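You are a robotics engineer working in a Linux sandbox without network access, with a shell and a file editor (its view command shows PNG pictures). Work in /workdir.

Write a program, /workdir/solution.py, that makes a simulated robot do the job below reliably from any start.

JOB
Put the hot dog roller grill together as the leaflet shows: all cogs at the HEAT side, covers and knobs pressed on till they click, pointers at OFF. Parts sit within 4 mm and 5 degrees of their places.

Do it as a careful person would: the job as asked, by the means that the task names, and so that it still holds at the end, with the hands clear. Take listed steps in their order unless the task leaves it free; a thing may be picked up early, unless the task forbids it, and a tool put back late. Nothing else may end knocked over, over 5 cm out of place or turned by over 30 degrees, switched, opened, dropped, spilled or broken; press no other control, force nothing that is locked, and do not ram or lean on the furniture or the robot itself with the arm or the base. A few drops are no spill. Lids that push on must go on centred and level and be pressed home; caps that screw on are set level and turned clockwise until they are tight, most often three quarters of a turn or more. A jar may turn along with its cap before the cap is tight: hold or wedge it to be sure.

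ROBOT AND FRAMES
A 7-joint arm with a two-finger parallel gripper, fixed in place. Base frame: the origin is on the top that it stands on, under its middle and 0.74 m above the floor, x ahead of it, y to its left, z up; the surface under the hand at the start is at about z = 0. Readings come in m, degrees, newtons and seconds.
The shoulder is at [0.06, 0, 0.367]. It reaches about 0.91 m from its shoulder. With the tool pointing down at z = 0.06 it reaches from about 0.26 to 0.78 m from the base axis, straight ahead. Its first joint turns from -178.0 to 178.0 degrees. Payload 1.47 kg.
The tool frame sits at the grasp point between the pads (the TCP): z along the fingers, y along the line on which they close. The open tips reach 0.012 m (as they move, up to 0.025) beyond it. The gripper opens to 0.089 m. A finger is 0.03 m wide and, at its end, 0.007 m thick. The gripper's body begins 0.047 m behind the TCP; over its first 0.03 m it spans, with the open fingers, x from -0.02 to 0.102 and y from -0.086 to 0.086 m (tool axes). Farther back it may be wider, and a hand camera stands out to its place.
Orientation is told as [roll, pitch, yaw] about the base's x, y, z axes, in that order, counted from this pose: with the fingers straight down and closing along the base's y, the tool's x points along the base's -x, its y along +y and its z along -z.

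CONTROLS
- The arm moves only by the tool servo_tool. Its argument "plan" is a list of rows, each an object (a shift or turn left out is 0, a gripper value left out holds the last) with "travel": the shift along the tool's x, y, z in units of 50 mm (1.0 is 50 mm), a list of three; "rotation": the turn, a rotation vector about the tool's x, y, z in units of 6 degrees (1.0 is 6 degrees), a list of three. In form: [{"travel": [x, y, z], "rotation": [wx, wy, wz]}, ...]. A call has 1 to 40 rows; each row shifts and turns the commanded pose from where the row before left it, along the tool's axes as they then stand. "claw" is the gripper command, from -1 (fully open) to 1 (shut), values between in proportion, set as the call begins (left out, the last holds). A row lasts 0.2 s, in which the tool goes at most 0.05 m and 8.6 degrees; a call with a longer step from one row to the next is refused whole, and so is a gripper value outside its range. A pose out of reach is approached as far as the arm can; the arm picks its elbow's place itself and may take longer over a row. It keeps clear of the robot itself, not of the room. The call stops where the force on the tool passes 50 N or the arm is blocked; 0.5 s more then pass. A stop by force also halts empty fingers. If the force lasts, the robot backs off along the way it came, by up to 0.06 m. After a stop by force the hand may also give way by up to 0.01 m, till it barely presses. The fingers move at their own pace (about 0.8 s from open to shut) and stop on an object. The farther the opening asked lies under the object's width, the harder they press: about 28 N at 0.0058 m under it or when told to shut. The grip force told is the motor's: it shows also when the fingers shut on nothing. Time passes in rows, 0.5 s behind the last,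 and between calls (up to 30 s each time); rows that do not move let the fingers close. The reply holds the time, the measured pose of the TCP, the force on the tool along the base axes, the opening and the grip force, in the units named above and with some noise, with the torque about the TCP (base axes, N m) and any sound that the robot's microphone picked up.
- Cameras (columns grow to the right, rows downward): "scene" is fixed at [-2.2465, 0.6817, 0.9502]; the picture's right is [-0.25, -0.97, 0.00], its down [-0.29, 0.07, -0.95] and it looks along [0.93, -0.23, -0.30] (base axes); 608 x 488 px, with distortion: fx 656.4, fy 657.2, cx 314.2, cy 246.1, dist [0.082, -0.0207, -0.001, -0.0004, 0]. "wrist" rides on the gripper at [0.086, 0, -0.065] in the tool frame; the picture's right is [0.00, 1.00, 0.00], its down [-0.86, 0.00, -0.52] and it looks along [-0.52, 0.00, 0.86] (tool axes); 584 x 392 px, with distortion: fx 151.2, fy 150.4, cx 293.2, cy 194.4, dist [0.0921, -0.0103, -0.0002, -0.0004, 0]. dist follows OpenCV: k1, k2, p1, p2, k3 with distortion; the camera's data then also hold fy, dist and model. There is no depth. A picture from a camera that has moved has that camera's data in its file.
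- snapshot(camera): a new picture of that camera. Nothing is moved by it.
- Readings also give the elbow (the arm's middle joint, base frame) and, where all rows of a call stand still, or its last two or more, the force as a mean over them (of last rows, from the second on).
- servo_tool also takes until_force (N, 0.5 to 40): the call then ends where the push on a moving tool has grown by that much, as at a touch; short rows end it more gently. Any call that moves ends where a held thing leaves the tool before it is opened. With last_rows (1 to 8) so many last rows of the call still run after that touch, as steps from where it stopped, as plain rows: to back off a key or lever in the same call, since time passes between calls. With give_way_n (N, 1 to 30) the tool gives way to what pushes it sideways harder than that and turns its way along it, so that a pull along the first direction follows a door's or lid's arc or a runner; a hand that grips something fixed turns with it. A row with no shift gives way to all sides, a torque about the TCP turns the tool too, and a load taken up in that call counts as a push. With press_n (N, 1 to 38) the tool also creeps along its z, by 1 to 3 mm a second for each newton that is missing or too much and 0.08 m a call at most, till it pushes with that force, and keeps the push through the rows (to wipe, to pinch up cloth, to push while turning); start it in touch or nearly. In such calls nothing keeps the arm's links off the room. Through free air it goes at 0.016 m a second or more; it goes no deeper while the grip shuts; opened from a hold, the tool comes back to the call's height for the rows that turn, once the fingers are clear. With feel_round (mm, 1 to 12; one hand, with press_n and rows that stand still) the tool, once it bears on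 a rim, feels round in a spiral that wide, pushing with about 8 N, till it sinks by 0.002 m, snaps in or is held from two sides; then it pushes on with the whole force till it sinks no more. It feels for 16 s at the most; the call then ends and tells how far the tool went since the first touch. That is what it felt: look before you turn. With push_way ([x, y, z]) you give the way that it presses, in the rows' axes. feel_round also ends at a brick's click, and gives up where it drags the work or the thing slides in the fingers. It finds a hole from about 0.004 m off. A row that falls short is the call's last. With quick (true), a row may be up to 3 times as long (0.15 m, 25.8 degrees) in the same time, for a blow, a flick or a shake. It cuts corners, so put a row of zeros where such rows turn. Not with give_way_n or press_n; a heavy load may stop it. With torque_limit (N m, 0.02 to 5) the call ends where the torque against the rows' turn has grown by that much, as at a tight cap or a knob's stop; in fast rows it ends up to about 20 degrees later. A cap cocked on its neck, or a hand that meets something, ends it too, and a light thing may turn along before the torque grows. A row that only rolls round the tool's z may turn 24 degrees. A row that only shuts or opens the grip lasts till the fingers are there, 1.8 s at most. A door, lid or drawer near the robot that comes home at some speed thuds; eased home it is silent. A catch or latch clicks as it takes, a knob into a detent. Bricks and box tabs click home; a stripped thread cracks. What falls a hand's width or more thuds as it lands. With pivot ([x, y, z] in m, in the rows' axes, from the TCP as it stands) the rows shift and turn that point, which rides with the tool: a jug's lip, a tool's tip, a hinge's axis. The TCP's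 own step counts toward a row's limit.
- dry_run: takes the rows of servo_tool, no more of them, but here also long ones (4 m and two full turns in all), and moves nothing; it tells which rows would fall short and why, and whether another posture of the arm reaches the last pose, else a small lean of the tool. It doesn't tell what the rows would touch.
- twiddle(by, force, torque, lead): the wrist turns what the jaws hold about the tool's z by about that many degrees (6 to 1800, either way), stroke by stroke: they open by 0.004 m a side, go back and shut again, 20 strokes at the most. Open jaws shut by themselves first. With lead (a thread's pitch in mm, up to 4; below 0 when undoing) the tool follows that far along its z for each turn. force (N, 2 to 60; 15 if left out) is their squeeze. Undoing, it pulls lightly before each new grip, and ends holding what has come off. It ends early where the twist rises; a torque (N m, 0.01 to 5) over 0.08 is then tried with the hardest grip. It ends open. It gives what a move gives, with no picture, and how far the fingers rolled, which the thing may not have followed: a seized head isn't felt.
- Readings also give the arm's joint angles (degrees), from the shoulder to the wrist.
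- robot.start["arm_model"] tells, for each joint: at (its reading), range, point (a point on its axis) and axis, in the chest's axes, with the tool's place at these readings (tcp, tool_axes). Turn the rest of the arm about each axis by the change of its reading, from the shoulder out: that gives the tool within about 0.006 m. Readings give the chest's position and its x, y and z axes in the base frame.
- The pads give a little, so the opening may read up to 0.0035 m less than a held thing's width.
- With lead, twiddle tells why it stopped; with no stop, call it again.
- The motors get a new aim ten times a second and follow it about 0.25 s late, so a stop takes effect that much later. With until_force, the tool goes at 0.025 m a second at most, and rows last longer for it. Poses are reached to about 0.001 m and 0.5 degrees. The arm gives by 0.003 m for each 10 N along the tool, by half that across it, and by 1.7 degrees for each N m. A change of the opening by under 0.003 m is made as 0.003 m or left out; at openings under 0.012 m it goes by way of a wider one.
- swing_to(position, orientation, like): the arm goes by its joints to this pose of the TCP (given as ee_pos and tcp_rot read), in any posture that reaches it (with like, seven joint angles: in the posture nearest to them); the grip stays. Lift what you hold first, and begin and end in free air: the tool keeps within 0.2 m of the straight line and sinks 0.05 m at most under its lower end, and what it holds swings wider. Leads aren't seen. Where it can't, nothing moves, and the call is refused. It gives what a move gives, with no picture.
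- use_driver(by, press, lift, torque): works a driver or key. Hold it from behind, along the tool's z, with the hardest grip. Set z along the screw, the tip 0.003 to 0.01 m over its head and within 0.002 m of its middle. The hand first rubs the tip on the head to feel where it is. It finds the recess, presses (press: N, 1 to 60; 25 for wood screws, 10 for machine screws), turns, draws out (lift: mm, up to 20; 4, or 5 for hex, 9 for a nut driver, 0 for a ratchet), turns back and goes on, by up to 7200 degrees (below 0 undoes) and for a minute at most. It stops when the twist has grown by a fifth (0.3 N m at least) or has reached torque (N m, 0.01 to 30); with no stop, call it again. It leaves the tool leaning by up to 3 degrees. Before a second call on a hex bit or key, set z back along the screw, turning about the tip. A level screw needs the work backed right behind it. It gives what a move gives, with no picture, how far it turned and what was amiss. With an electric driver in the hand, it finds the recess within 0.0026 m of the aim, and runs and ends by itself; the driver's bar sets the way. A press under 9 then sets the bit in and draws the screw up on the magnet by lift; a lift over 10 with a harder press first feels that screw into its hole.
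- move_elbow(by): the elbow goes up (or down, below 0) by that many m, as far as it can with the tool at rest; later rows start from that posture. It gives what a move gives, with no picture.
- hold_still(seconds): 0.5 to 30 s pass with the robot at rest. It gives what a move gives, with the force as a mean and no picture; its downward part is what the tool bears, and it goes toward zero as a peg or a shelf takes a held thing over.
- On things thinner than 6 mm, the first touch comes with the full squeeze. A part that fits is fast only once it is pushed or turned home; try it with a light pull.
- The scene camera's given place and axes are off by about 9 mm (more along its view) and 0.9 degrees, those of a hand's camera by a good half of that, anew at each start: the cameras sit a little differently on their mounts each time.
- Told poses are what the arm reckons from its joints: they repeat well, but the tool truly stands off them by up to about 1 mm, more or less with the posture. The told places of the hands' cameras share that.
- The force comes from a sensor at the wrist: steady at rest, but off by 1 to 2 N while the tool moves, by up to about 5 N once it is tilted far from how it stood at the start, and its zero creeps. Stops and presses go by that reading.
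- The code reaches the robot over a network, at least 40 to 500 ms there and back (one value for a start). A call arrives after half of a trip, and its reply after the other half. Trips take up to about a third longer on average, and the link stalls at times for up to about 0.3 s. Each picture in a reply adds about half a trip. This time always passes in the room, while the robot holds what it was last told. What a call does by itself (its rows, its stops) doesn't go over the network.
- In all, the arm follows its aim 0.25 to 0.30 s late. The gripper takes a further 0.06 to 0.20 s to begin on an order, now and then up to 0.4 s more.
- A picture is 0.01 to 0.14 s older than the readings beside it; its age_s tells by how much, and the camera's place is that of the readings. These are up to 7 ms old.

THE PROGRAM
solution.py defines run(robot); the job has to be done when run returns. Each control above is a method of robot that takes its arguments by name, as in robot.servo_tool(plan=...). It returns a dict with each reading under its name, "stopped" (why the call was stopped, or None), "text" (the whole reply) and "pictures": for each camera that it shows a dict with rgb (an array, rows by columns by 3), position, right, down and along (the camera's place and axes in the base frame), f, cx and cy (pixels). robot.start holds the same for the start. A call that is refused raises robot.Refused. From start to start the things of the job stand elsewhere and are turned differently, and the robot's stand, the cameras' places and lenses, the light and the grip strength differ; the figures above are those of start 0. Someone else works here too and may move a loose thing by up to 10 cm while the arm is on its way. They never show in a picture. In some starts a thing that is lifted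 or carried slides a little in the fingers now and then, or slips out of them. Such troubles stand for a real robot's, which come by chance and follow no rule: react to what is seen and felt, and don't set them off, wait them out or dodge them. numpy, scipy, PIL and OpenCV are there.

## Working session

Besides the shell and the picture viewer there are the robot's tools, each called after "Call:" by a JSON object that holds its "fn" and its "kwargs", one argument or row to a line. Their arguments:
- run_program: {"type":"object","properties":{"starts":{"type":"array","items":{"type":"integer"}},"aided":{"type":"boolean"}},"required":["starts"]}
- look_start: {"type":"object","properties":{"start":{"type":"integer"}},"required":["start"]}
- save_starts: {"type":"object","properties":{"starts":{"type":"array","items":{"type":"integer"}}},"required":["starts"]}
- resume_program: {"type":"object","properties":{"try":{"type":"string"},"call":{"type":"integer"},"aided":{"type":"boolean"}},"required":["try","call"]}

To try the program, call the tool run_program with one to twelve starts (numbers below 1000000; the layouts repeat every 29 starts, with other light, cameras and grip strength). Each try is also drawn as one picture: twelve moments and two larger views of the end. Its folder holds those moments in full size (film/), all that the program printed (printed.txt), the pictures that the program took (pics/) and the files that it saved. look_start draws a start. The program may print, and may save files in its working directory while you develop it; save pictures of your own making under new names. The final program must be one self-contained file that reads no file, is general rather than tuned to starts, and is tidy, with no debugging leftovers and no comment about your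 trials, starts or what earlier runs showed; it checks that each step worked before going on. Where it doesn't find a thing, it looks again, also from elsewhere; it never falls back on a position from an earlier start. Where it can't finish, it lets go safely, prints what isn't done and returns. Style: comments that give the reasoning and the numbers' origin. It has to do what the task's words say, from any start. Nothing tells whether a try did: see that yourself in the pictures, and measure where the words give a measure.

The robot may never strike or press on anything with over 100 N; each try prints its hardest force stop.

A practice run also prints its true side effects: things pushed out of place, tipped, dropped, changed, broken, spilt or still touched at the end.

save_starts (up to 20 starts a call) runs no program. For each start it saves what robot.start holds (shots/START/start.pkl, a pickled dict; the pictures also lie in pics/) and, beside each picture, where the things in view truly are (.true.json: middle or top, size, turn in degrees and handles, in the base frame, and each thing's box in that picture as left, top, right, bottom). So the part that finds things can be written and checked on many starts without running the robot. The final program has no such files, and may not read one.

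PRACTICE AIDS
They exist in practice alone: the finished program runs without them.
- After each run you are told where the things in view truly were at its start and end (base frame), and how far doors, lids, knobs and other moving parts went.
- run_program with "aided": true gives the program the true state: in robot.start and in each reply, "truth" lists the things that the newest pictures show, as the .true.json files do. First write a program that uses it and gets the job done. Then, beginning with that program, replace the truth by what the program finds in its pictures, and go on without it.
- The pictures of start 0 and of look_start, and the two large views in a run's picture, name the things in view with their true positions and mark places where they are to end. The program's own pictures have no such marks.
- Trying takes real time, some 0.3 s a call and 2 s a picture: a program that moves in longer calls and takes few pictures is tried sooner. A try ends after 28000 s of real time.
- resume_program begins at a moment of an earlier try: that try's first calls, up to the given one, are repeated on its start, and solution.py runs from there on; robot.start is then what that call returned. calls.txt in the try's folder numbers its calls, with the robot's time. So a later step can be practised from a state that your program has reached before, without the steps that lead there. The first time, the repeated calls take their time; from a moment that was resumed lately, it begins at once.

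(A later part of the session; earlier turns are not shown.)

Call:
{"fn": "run_program", "kwargs": {
  "starts": [406,408,409,411,412,414,417,418,420,423,425,431]
}}

```text
start 406: the program ran to its end; ended at 654 s after 374 calls; force stops 0; side effects: none; picture: runs/062_start406/film.png
truly, at the start (base frame, m): roller grill middle [0.408, 0.031, 0.055], turned -42.0 degrees; drip pan middle [0.491, -0.246, 0.009], turned 132.0 degrees; roller middle [0.187, 0.366, 0.024], turned 33.0 degrees; roller middle [0.213, 0.326, 0.024], turned -147.0 degrees; roller middle [0.238, 0.288, 0.024], turned 33.0 degrees; roller middle [0.264, 0.249, 0.024], turned 33.0 degrees; roller middle [0.29, 0.208, 0.024], turned -147.0 degrees; bearing cover middle [0.728, -0.168, 0.008], turned 76.0 degrees; control knob middle [0.627, -0.308, 0.01], turned 84.0 degrees; bearing cover middle [0.836, -0.081, 0.008], turned -142.0 degrees; control knob middle [0.576, -0.38, 0.01], turned -129.0 degrees; grill leaflet middle [0.616, 0.22, 0.133], turned -45.0 degrees
truly, at the end (base frame, m): roller grill middle [0.408, 0.031, 0.055], turned -42.0 degrees; drip pan middle [0.429, 0.054, 0.059], turned 138.0 degrees; roller middle [0.477, 0.107, 0.086], turned -42.0 degrees; roller middle [0.453, 0.08, 0.086], turned -42.0 degrees; roller middle [0.428, 0.054, 0.086], turned -42.0 degrees; roller middle [0.404, 0.027, 0.086], turned -42.0 degrees; roller middle [0.381, 0.0, 0.086], turned -42.0 degrees; bearing cover middle [0.339, 0.134, 0.108], turned 138.0 degrees; control knob middle [0.273, 0.008, 0.06], turned -43.0 degrees; bearing cover middle [0.517, -0.026, 0.108], turned 138.0 degrees; control knob middle [0.399, -0.106, 0.06], turned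 -43.0 degrees; grill leaflet middle [0.616, 0.22, 0.133], turned -45.0 degrees

start 408: the program ran to its end; ended at 709 s after 367 calls; force stops 0; side effects: none; picture: runs/062_start408/film.png
truly, at the start (base frame, m): roller grill middle [0.45, -0.018, 0.055], turned -50.0 degrees; drip pan middle [0.644, -0.462, 0.009], turned -163.0 degrees; roller middle [0.171, 0.296, 0.024], turned 43.0 degrees; roller middle [0.203, 0.26, 0.024], turned -137.0 degrees; roller middle [0.234, 0.227, 0.024], turned 43.0 degrees; roller middle [0.266, 0.192, 0.024], turned 43.0 degrees; roller middle [0.298, 0.157, 0.024], turned -137.0 degrees; bearing cover middle [0.709, -0.143, 0.008], turned 47.0 degrees; control knob middle [0.605, -0.302, 0.01], turned -51.0 degrees; bearing cover middle [0.758, -0.109, 0.008], turned 46.0 degrees; control knob middle [0.796, -0.264, 0.01], turned -114.0 degrees; drying cradle middle [0.235, 0.226, 0.012], turned -47.0 degrees; grill leaflet middle [0.65, 0.185, 0.133], turned -45.0 degrees
truly, at the end (base frame, m): roller grill middle [0.45, -0.018, 0.055], turned -50.0 degrees; drip pan middle [0.473, 0.002, 0.059], turned 130.0 degrees; roller middle [0.529, 0.048, 0.086], turned -50.0 degrees; roller middle [0.419, -0.046, 0.086], turned -50.0 degrees; roller middle [0.447, -0.022, 0.086], turned -50.0 degrees; roller middle [0.474, 0.001, 0.086], turned -50.0 degrees; roller middle [0.502, 0.024, 0.086], turned -50.0 degrees; bearing cover middle [0.396, 0.093, 0.108], turned 130.0 degrees; control knob middle [0.313, -0.023, 0.06], turned -49.0 degrees; bearing cover middle [0.551, -0.09, 0.108], turned -50.0 degrees; control knob middle [0.423, -0.153, 0.06], turned -50.0 degrees; grill leaflet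 middle [0.65, 0.185, 0.133], turned -45.0 degrees

start 409: the program ran to its end; ended at 902 s after 476 calls; force stops 0; side effects: none; picture: runs/062_start409/film.png
truly, at the start (base frame, m): roller grill middle [0.264, -0.27, 0.055], turned -94.0 degrees; drip pan middle [0.147, -0.557, 0.009], turned 67.0 degrees; roller middle [0.27, 0.156, 0.024], turned -4.0 degrees; roller middle [0.266, 0.108, 0.024], turned 176.0 degrees; roller middle [0.263, 0.062, 0.024], turned -4.0 degrees; roller middle [0.259, 0.015, 0.024], turned -4.0 degrees; roller middle [0.255, -0.033, 0.024], turned 176.0 degrees; bearing cover middle [0.333, -0.539, 0.008], turned -6.0 degrees; control knob middle [0.159, -0.715, 0.01], turned 94.0 degrees; bearing cover middle [0.528, -0.604, 0.008], turned 16.0 degrees; control knob middle [0.242, -0.734, 0.01], turned -130.0 degrees; grill leaflet middle [0.544, -0.233, 0.133], turned -92.0 degrees
truly, at the end (base frame, m): roller grill middle [0.264, -0.27, 0.055], turned -94.0 degrees; drip pan middle [0.293, -0.273, 0.059], turned 86.0 degrees; roller middle [0.365, -0.278, 0.086], turned -94.0 degrees; roller middle [0.33, -0.276, 0.086], turned -94.0 degrees; roller middle [0.294, -0.272, 0.086], turned -94.0 degrees; roller middle [0.258, -0.271, 0.086], turned -94.0 degrees; roller middle [0.222, -0.268, 0.086], turned -94.0 degrees; bearing cover middle [0.303, -0.153, 0.108], turned 86.0 degrees; control knob middle [0.162, -0.177, 0.06], turned -95.0 degrees; bearing cover middle [0.285, -0.392, 0.108], turned 86.0 degrees; control knob middle [0.15, -0.347, 0.06], turned -95.0 degrees; grill leaflet middle [0.544, -0.233, 0.133], turned -92.0 degrees
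Trouble with the roller: it is not where it was seen.
Trouble with the roller: it slipped out of the fingers.
Trouble with the bearing cover: it slipped out of the fingers.
Trouble with the control knob: it slipped out of the fingers.

start 411: the program ran to its end; ended at 710 s after 415 calls; force stops 0; side effects: none; picture: runs/062_start411/film.png
truly, at the start (base frame, m): roller grill middle [0.31, -0.095, 0.055], turned -87.0 degrees; drip pan middle [0.27, -0.34, 0.009], turned -90.0 degrees; roller middle [0.215, 0.339, 0.024], turned 16.0 degrees; roller middle [0.228, 0.293, 0.024], turned -164.0 degrees; roller middle [0.241, 0.248, 0.024], turned 16.0 degrees; roller middle [0.254, 0.203, 0.024], turned 16.0 degrees; roller middle [0.267, 0.157, 0.024], turned -164.0 degrees; bearing cover middle [0.395, -0.373, 0.008], turned 2.0 degrees; control knob middle [0.06, -0.423, 0.01], turned 155.0 degrees; bearing cover middle [0.487, -0.409, 0.008], turned 21.0 degrees; control knob middle [0.331, -0.508, 0.01], turned -144.0 degrees; grill leaflet middle [0.592, -0.08, 0.133], turned -90.0 degrees; drying cradle middle [0.241, 0.248, 0.012], turned -74.0 degrees
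truly, at the end (base frame, m): roller grill middle [0.31, -0.095, 0.055], turned -87.0 degrees; drip pan middle [0.34, -0.093, 0.059], turned 93.0 degrees; roller middle [0.304, -0.096, 0.086], turned -87.0 degrees; roller middle [0.268, -0.097, 0.086], turned -87.0 degrees; roller middle [0.34, -0.094, 0.086], turned -87.0 degrees; roller middle [0.376, -0.092, 0.086], turned -87.0 degrees; roller middle [0.412, -0.092, 0.086], turned -87.0 degrees; bearing cover middle [0.346, -0.214, 0.108], turned 93.0 degrees; control knob middle [0.198, -0.016, 0.06], turned -87.0 degrees; bearing cover middle [0.334, 0.026, 0.108], turned 93.0 degrees; control knob middle [0.206, -0.186, 0.06], turned -87.0 degrees; grill leaflet middle [0.592, -0.08, 0.133], turned -90.0 degrees
Trouble with the control knob: it slipped out of the fingers.

start 412: the program ran to its end; ended at 701 s after 409 calls; force stops 0; side effects: none; picture: runs/062_start412/film.png
truly, at the start (base frame, m): roller grill middle [0.286, 0.023, 0.055], turned -84.0 degrees; drip pan middle [0.139, -0.254, 0.009], turned -102.0 degrees; roller middle [0.294, 0.409, 0.024], turned 2.0 degrees; roller middle [0.296, 0.361, 0.024], turned -178.0 degrees; roller middle [0.298, 0.315, 0.024], turned 2.0 degrees; roller middle [0.3, 0.268, 0.024], turned 2.0 degrees; roller middle [0.302, 0.22, 0.024], turned -178.0 degrees; bearing cover middle [0.322, -0.25, 0.008], turned -26.0 degrees; control knob middle [0.185, -0.398, 0.01], turned -46.0 degrees; bearing cover middle [0.453, -0.322, 0.008], turned 23.0 degrees; control knob middle [0.357, -0.466, 0.01], turned 8.0 degrees; grill leaflet middle [0.58, 0.074, 0.133], turned -86.0 degrees
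truly, at the end (base frame, m): roller grill middle [0.286, 0.023, 0.055], turned -84.0 degrees; drip pan middle [0.316, 0.026, 0.059], turned 96.0 degrees; roller middle [0.387, 0.034, 0.086], turned -84.0 degrees; roller middle [0.352, 0.029, 0.086], turned -84.0 degrees; roller middle [0.316, 0.026, 0.086], turned -84.0 degrees; roller middle [0.28, 0.023, 0.086], turned -84.0 degrees; roller middle [0.244, 0.018, 0.086], turned -83.0 degrees; bearing cover middle [0.329, -0.093, 0.108], turned 97.0 degrees; control knob middle [0.169, 0.095, 0.06], turned -83.0 degrees; bearing cover middle [0.302, 0.146, 0.108], turned 97.0 degrees; control knob middle [0.188, -0.074, 0.06], turned -83.0 degrees; grill leaflet middle [0.58, 0.074, 0.133], turned -86.0 degrees

start 414: the program ran to its end; ended at 685 s after 401 calls; force stops 0; side effects: none; picture: runs/062_start414/film.png
truly, at the start (base frame, m): roller grill middle [0.302, -0.177, 0.055], turned -92.0 degrees; drip pan middle [0.176, -0.446, 0.009], turned -91.0 degrees; roller middle [0.264, 0.229, 0.024], turned 21.0 degrees; roller middle [0.282, 0.184, 0.024], turned -159.0 degrees; roller middle [0.298, 0.141, 0.024], turned 21.0 degrees; roller middle [0.316, 0.097, 0.024], turned 21.0 degrees; roller middle [0.333, 0.053, 0.024], turned -159.0 degrees; bearing cover middle [0.316, -0.451, 0.008], turned 12.0 degrees; control knob middle [0.374, -0.686, 0.01], turned 94.0 degrees; bearing cover middle [0.496, -0.494, 0.008], turned 69.0 degrees; control knob middle [0.204, -0.588, 0.01], turned 9.0 degrees; grill leaflet middle [0.568, -0.165, 0.133], turned -90.0 degrees; drying cradle middle [0.299, 0.141, 0.012], turned -69.0 degrees
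truly, at the end (base frame, m): roller grill middle [0.302, -0.177, 0.055], turned -92.0 degrees; drip pan middle [0.333, -0.179, 0.059], turned -91.0 degrees; roller middle [0.405, -0.18, 0.086], turned -92.0 degrees; roller middle [0.26, -0.177, 0.086], turned -91.0 degrees; roller middle [0.297, -0.178, 0.086], turned -92.0 degrees; roller middle [0.333, -0.178, 0.086], turned -92.0 degrees; roller middle [0.369, -0.18, 0.086], turned -92.0 degrees; bearing cover middle [0.336, -0.058, 0.108], turned 88.0 degrees; control knob middle [0.197, -0.089, 0.06], turned -90.0 degrees; bearing cover middle [0.329, -0.298, 0.108], turned 88.0 degrees; control knob middle [0.192, -0.259, 0.06], turned -91.0 degrees; grill leaflet middle [0.568, -0.165, 0.133], turned -90.0 degrees
Trouble with the control knob: it is not to be seen.

start 417: the program ran to its end; ended at 639 s after 368 calls; force stops 0; side effects: none; picture: runs/062_start417/film.png
truly, at the start (base frame, m): roller grill middle [0.458, 0.009, 0.055], turned -131.0 degrees; drip pan middle [0.21, -0.136, 0.009], turned 19.0 degrees; roller middle [0.74, 0.298, 0.024], turned -51.0 degrees; roller middle [0.703, 0.267, 0.024], turned 129.0 degrees; roller middle [0.667, 0.238, 0.024], turned -51.0 degrees; roller middle [0.631, 0.208, 0.024], turned -51.0 degrees; roller middle [0.593, 0.178, 0.024], turned 129.0 degrees; bearing cover middle [0.305, -0.254, 0.008], turned -46.0 degrees; control knob middle [0.069, -0.32, 0.01], turned -119.0 degrees; bearing cover middle [0.353, -0.285, 0.008], turned -50.0 degrees; control knob middle [0.224, -0.432, 0.01], turned -133.0 degrees; grill leaflet middle [0.645, -0.192, 0.133], turned -135.0 degrees; drying cradle middle [0.667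, 0.238, 0.012], turned -141.0 degrees
truly, at the end (base frame, m): roller grill middle [0.458, 0.009, 0.055], turned -131.0 degrees; drip pan middle [0.481, -0.01, 0.059], turned 49.0 degrees; roller middle [0.426, 0.037, 0.086], turned -131.0 degrees; roller middle [0.453, 0.013, 0.086], turned -131.0 degrees; roller middle [0.48, -0.011, 0.086], turned -131.0 degrees; roller middle [0.533, -0.059, 0.086], turned -131.0 degrees; roller middle [0.507, -0.035, 0.086], turned -131.0 degrees; bearing cover middle [0.401, -0.1, 0.108], turned -131.0 degrees; control knob middle [0.32, 0.017, 0.06], turned -131.0 degrees; bearing cover middle [0.559, 0.08, 0.108], turned -131.0 degrees; control knob middle [0.433, 0.145, 0.06], turned -130.0 degrees; grill leaflet middle [0.645, -0.192, 0.133], turned -135.0 degrees; drying cradle middle [0.669, 0.24, 0.012], turned -141.0 degrees

start 418: the program ran to its end; ended at 653 s after 385 calls; force stops 0; side effects: none; picture: runs/062_start418/film.png
truly, at the start (base frame, m): roller grill middle [0.28, 0.117, 0.055], turned -91.0 degrees; drip pan middle [0.2, -0.135, 0.009], turned 97.0 degrees; roller middle [0.226, 0.512, 0.024], turned 8.0 degrees; roller middle [0.233, 0.464, 0.024], turned -172.0 degrees; roller middle [0.239, 0.419, 0.024], turned 8.0 degrees; roller middle [0.246, 0.372, 0.024], turned 8.0 degrees; roller middle [0.253, 0.325, 0.024], turned -172.0 degrees; bearing cover middle [0.367, -0.14, 0.008], turned -17.0 degrees; control knob middle [0.103, -0.264, 0.01], turned -101.0 degrees; bearing cover middle [0.54, -0.243, 0.008], turned 93.0 degrees; control knob middle [0.285, -0.297, 0.01], turned -163.0 degrees; drying cradle middle [0.24, 0.418, 0.012], turned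 -82.0 degrees; grill leaflet middle [0.559, 0.241, 0.133], turned -90.0 degrees
truly, at the end (base frame, m): roller grill middle [0.28, 0.117, 0.055], turned -91.0 degrees; drip pan middle [0.31, 0.118, 0.059], turned 179.0 degrees; roller middle [0.382, 0.115, 0.086], turned -91.0 degrees; roller middle [0.346, 0.116, 0.086], turned -91.0 degrees; roller middle [0.31, 0.116, 0.086], turned -91.0 degrees; roller middle [0.274, 0.118, 0.086], turned -91.0 degrees; roller middle [0.237, 0.118, 0.086], turned -91.0 degrees; bearing cover middle [0.307, -0.003, 0.108], turned 88.0 degrees; control knob middle [0.17, 0.035, 0.06], turned -91.0 degrees; bearing cover middle [0.313, 0.237, 0.108], turned 88.0 degrees; control knob middle [0.174, 0.205, 0.06], turned -91.0 degrees; grill leaflet middle [0.559, 0.241, 0.133], turned -90.0 degrees; drying cradle middle [0.24, 0.418, 0.012], turned -82.0 degrees

start 420: the program ran to its end; ended at 968 s after 502 calls; force stops 0; side effects: none; picture: runs/062_start420/film.png
truly, at the start (base frame, m): roller grill middle [0.299, 0.235, 0.055], turned -88.0 degrees; drip pan middle [0.213, -0.033, 0.009], turned -88.0 degrees; roller middle [0.201, 0.637, 0.024], turned 19.0 degrees; roller middle [0.217, 0.591, 0.024], turned -161.0 degrees; roller middle [0.232, 0.548, 0.024], turned 19.0 degrees; roller middle [0.247, 0.503, 0.024], turned 19.0 degrees; roller middle [0.262, 0.458, 0.024], turned -161.0 degrees; bearing cover middle [0.387, -0.087, 0.008], turned -173.0 degrees; control knob middle [0.246, -0.16, 0.01], turned -155.0 degrees; bearing cover middle [0.451, -0.078, 0.008], turned -3.0 degrees; grill leaflet middle [0.596, 0.191, 0.133], turned -88.0 degrees
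truly, at the end (base frame, m): roller grill middle [0.298, 0.234, 0.055], turned -87.0 degrees; drip pan middle [0.327, 0.235, 0.059], turned 93.0 degrees; roller middle [0.4, 0.239, 0.086], turned -87.0 degrees; roller middle [0.364, 0.237, 0.086], turned -87.0 degrees; roller middle [0.328, 0.235, 0.086], turned -87.0 degrees; roller middle [0.292, 0.234, 0.086], turned -87.0 degrees; roller middle [0.256, 0.233, 0.086], turned -87.0 degrees; bearing cover middle [0.322, 0.356, 0.108], turned -87.0 degrees; control knob middle [0.194, 0.144, 0.06], turned -88.0 degrees; bearing cover middle [0.333, 0.116, 0.108], turned -87.0 degrees; control knob middle [0.186, 0.314, 0.06], turned -88.0 degrees; grill leaflet middle [0.596, 0.191, 0.133], turned -88.0 degrees; drying cradle middle [0.233, 0.546, 0.012], turned -72.0 degrees
Trouble with the roller: it is not where it was seen.
Trouble with the bearing cover: it is not where it was seen.

start 423: the program ran to its end; ended at 749 s after 382 calls; force stops 0; side effects: none; picture: runs/062_start423/film.png
truly, at the start (base frame, m): roller grill middle [0.32, 0.034, 0.055], turned -94.0 degrees; drip pan middle [0.178, -0.25, 0.009], turned -86.0 degrees; roller middle [0.239, 0.415, 0.024], turned -3.0 degrees; roller middle [0.237, 0.367, 0.024], turned 177.0 degrees; roller middle [0.234, 0.321, 0.024], turned -3.0 degrees; roller middle [0.232, 0.274, 0.024], turned -3.0 degrees; roller middle [0.229, 0.226, 0.024], turned 177.0 degrees; bearing cover middle [0.397, -0.297, 0.008], turned -7.0 degrees; control knob middle [0.041, -0.311, 0.01], turned -56.0 degrees; bearing cover middle [0.462, -0.265, 0.008], turned 0.0 degrees; control knob middle [0.269, -0.417, 0.01], turned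 97.0 degrees; grill leaflet middle [0.597, 0.011, 0.133], turned -89.0 degrees
truly, at the end (base frame, m): roller grill middle [0.32, 0.034, 0.055], turned -94.0 degrees; drip pan middle [0.351, 0.032, 0.059], turned 86.0 degrees; roller middle [0.423, 0.027, 0.086], turned -94.0 degrees; roller middle [0.387, 0.028, 0.086], turned -94.0 degrees; roller middle [0.351, 0.033, 0.086], turned -94.0 degrees; roller middle [0.315, 0.034, 0.086], turned -94.0 degrees; roller middle [0.279, 0.037, 0.086], turned -94.0 degrees; bearing cover middle [0.359, 0.152, 0.108], turned 86.0 degrees; control knob middle [0.207, -0.043, 0.06], turned -94.0 degrees; bearing cover middle [0.342, -0.088, 0.108], turned 86.0 degrees; control knob middle [0.219, 0.126, 0.06], turned -94.0 degrees; grill leaflet middle [0.597, 0.011, 0.133], turned -89.0 degrees

start 425: the program ran to its end; ended at 696 s after 383 calls; force stops 0; side effects: none; picture: runs/062_start425/film.png
truly, at the start (base frame, m): roller grill middle [0.313, 0.115, 0.055], turned -90.0 degrees; drip pan middle [0.275, -0.184, 0.009], turned -90.0 degrees; roller middle [0.212, 0.507, 0.024], turned 7.0 degrees; roller middle [0.218, 0.459, 0.024], turned -173.0 degrees; roller middle [0.223, 0.413, 0.024], turned 7.0 degrees; roller middle [0.228, 0.367, 0.024], turned 7.0 degrees; roller middle [0.234, 0.319, 0.024], turned -173.0 degrees; bearing cover middle [0.412, -0.19, 0.008], turned -2.0 degrees; bearing cover middle [0.492, -0.2, 0.008], turned 0.0 degrees; control knob middle [0.29, -0.317, 0.01], turned -36.0 degrees; grill leaflet middle [0.598, 0.136, 0.133], turned -89.0 degrees; drying cradle middle [0.223, 0.413, 0.012], turned -83.0 degrees
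truly, at the end (base frame, m): roller grill middle [0.313, 0.115, 0.055], turned -90.0 degrees; drip pan middle [0.343, 0.114, 0.059], turned 0.0 degrees; roller middle [0.415, 0.116, 0.086], turned -90.0 degrees; roller middle [0.379, 0.115, 0.086], turned -90.0 degrees; roller middle [0.343, 0.116, 0.086], turned -90.0 degrees; roller middle [0.307, 0.116, 0.086], turned -90.0 degrees; roller middle [0.271, 0.114, 0.086], turned -90.0 degrees; bearing cover middle [0.342, 0.235, 0.108], turned 91.0 degrees; control knob middle [0.204, 0.2, 0.06], turned -89.0 degrees; bearing cover middle [0.343, -0.005, 0.108], turned 90.0 degrees; control knob middle [0.205, 0.03, 0.06], turned -89.0 degrees; grill leaflet middle [0.598, 0.136, 0.133], turned -89.0 degrees; drying cradle middle [0.223, 0.41, 0.012], turned -84.0 degrees

start 431: the program ran to its end; ended at 854 s after 472 calls; force stops 0; side effects: none; picture: runs/062_start431/film.png
truly, at the start (base frame, m): roller grill middle [0.392, 0.018, 0.055], turned -43.0 degrees; drip pan middle [0.572, -0.257, 0.009], turned -145.0 degrees; roller middle [0.157, 0.351, 0.024], turned 23.0 degrees; roller middle [0.175, 0.307, 0.024], turned -157.0 degrees; roller middle [0.194, 0.265, 0.024], turned 23.0 degrees; roller middle [0.212, 0.221, 0.024], turned 23.0 degrees; roller middle [0.231, 0.177, 0.024], turned -157.0 degrees; bearing cover middle [0.661, -0.129, 0.008], turned -127.0 degrees; control knob middle [0.668, -0.375, 0.01], turned 157.0 degrees; bearing cover middle [0.829, -0.029, 0.008], turned 48.0 degrees; control knob middle [0.786, -0.289, 0.01], turned -1.0 degrees; grill leaflet middle [0.607, 0.22, 0.133], turned -45.0 degrees
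truly, at the end (base frame, m): roller grill middle [0.391, 0.018, 0.055], turned -43.0 degrees; drip pan middle [0.412, 0.04, 0.059], turned -133.0 degrees; roller middle [0.461, 0.092, 0.086], turned -43.0 degrees; roller middle [0.362, -0.014, 0.086], turned -43.0 degrees; roller middle [0.387, 0.014, 0.086], turned -43.0 degrees; roller middle [0.412, 0.04, 0.086], turned -43.0 degrees; roller middle [0.437, 0.065, 0.086], turned -43.0 degrees; bearing cover middle [0.324, 0.122, 0.108], turned -43.0 degrees; control knob middle [0.255, -0.003, 0.06], turned -42.0 degrees; bearing cover middle [0.499, -0.042, 0.108], turned 137.0 degrees; control knob middle [0.379, -0.119, 0.06], turned -43.0 degrees; grill leaflet middle [0.607, 0.22, 0.133], turned -45.0 degrees
Trouble with the bearing cover: it slipped out of the fingers.
```

```bash
cd /workdir; python3 chk.py <<'E'
406: 408 31 55 -42; 429 54 59 138; 477 107 86 -42; 453 80 86 -42; 428 54 86 -42; 404 27 86 -42; 381 0 86 -42; 339 134 108 138; 273 8 60 -43; 517 -26 108 138; 399 -106 60 -43
408: 450 -18 55 -50; 473 2 59 130; 529 48 86 -50; 419 -46 86 -50; 447 -22 86 -50; 474 1 86 -50; 502 24 86 -50; 396 93 108 130; 313 -23 60 -49; 551 -90 108 -50; 423 -153 60 -50
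409: 264 -270 55 -94; 293 -273 59 86; 365 -278 86 -94; 330 -276 86 -94; 294 -272 86 -94; 258 -271 86 -94; 222 -268 86 -94; 303 -153 108 86; 162 -177 60 -95; 285 -392 108 86; 150 -347 60 -95
411: 310 -95 55 -87; 340 -93 59 93; 304 -96 86 -87; 268 -97 86 -87; 340 -94 86 -87; 376 -92 86 -87; 412 -92 86 -87; 346 -214 108 93; 198 -16 60 -87; 334 26 108 93; 206 -186 60 -87
412: 286 23 55 -84; 316 26 59 96; 387 34 86 -84; 352 29 86 -84; 316 26 86 -84; 280 23 86 -84; 244 18 86 -83; 329 -93 108 97; 169 95 60 -83; 302 146 108 97; 188 -74 60 -83
414: 302 -177 55 -92; 333 -179 59 -91; 405 -180 86 -92; 260 -177 86 -91; 297 -178 86 -92; 333 -178 86 -92; 369 -180 86 -92; 336 -58 108 88; 197 -89 60 -90; 329 -298 108 88; 192 -259 60 -91
417: 458 9 55 -131; 481 -10 59 49; 426 37 86 -131; 453 13 86 -131; 480 -11 86 -131; 533 -59 86 -131; 507 -35 86 -131; 401 -100 108 -131; 320 17 60 -131; 559 80 108 -131; 433 145 60 -130
418: 280 117 55 -91; 310 118 59 179; 382 115 86 -91; 346 116 86 -91; 310 116 86 -91; 274 118 86 -91; 237 118 86 -91; 307 -3 108 88; 170 35 60 -91; 313 237 108 88; 174 205 60 -91
420: 298 234 55 -87; 327 235 59 93; 400 239 86 -87; 364 237 86 -87; 328 235 86 -87; 292 234 86 -87; 256 233 86 -87; 322 356 108 -87; 194 144 60 -88; 333 116 108 -87; 186 314 60 -88
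423: 320 34 55 -94; 351 32 59 86; 423 27 86 -94; 387 28 86 -94; 351 33 86 -94; 315 34 86 -94; 279 37 86 -94; 359 152 108 86; 207 -43 60 -94; 342 -88 108 86; 219 126 60 -94
425: 313 115 55 -90; 343 114 59 0; 415 116 86 -90; 379 115 86 -90; 343 116 86 -90; 307 116 86 -90; 271 114 86 -90; 342 235 108 91; 204 200 60 -89; 343 -5 108 90; 205 30 60 -89
431: 391 18 55 -43; 412 40 59 -133; 461 92 86 -43; 362 -14 86 -43; 387 14 86 -43; 412 40 86 -43; 437 65 86 -43; 324 122 108 -43; 255 -3 60 -42; 499 -42 108 137; 379 -119 60 -43
E
cmp solution.py v/final_060.py && echo same; cmp solution.py runs/062_start431/solution.py && echo same_as_run; grep -c "slipped" runs/060_*/printed.txt runs/062_*/printed.txt; grep -l "Not done" runs/060_*/printed.txt runs/062_*/printed.txt; grep -n "class Pan" -A22 solution.py
```

```text
406 places 10 worst mm 1.2 worst dz 0 worst deg 1.0 OK
408 places 10 worst mm 1.6 worst dz 0 worst deg 1.0 OK
409 places 10 worst mm 1.4 worst dz 0 worst deg 1.0 OK
411 places 10 worst mm 2.3 worst dz 0 worst deg 0 OK
412 places 10 worst mm 1.4 worst dz 0 worst deg 1.0 OK
414 places 10 worst mm 1.6 worst dz 0 worst deg 2.0 OK
417 places 10 worst mm 2.3 worst dz 0 worst deg 1.0 OK
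418 places 10 worst mm 1.5 worst dz 0 worst deg 1.0 OK
420 places 10 worst mm 1.3 worst dz 0 worst deg 1.0 OK
423 places 10 worst mm 1.8 worst dz 0 worst deg 0 OK
425 places 10 worst mm 1.0 worst dz 0 worst deg 1.0 OK
431 places 10 worst mm 1.6 worst dz 0 worst deg 1.0 OK
same
same_as_run
runs/060_start341/printed.txt:0
runs/060_start343/printed.txt:3
runs/060_start346/printed.txt:0
runs/060_start349/printed.txt:0
runs/060_start352/printed.txt:0
runs/060_start355/printed.txt:1
runs/060_start358/printed.txt:2
runs/060_start361/printed.txt:0
runs/060_start364/printed.txt:2
runs/060_start366/printed.txt:0
runs/060_start368/printed.txt:0
runs/060_start371/printed.txt:2
runs/062_start406/printed.txt:0
runs/062_start408/printed.txt:0
runs/062_start409/printed.txt:3
runs/062_start411/printed.txt:1
runs/062_start412/printed.txt:0
runs/062_start414/printed.txt:0
runs/062_start417/printed.txt:0
runs/062_start418/printed.txt:0
runs/062_start420/printed.txt:0
runs/062_start423/printed.txt:0
runs/062_start425/printed.txt:0
runs/062_start431/printed.txt:1
616:class Pan(Part):
617-    """A square steel tray, too wide for the fingers, which take it by a wall."""
618-    name = 'drip pan'
619-    size, yaws = (0.16, 0.16), np.arange(0, 90, 5)
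620-    bulk = box((-80, 80), (-80, 80), (0, 18))
621-    body = corners(bulk)
622-    width, opening, release, sag = 0.003, 0.024, 0.014, 0.02
623-    hover, seated, top = 0.03, 0.009, 0.001
624-    likenesses = [frame(yaw=a) for a in (0, 90, 180, 270)]
625-    likely = 0.6
626-    slips, slide = {}, (1, 0, 0, 0, 0, 0)
627-    coarse = {0: (60, 4), 1: (60, 4), 5: (20, 4)}
628-    fine = {0: (6, 3), 1: (6, 3), 2: (15, 5), 3: (12, 4), 4: (12, 4)}
629-    # The outside of the wall mirrors its surroundings, so the rim makes the outline.
630-    rim = np.vstack([ring(9, 18, 71 * sx, 71 * sy, n=16)[4 * k + np.arange(5) - 16]
631-                     for k, (sx, sy) in enumerate([(1, 1), (-1, 1), (-1, -1), (1, -1)])])
632-
633-    def edges(self, to_camera):
634-        return [('tint', loop(self.rim), 3 * MM, [])]
635-
636-    def seeds(self, spot, views, screens):
637-        leans = [(0, 0), (20, 0), (-20, 0), (0, 20), (0, -20)]
638-        return [spot @ frame(yaw=yaw) @ tilt(*lean) for yaw in (0, 45) for lean in leans]
```

View /workdir/runs/062_start425/film.png

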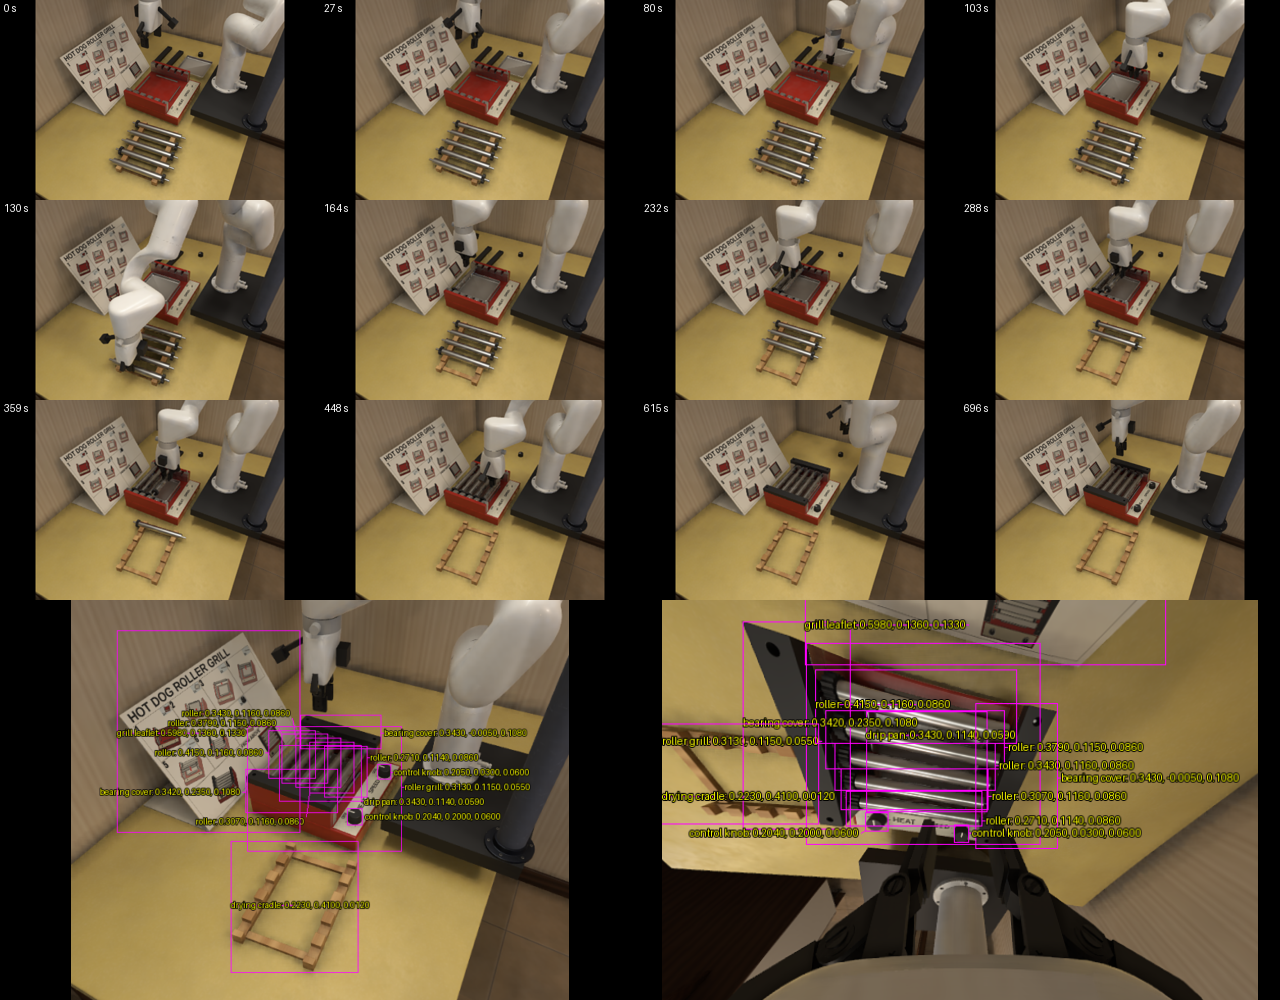

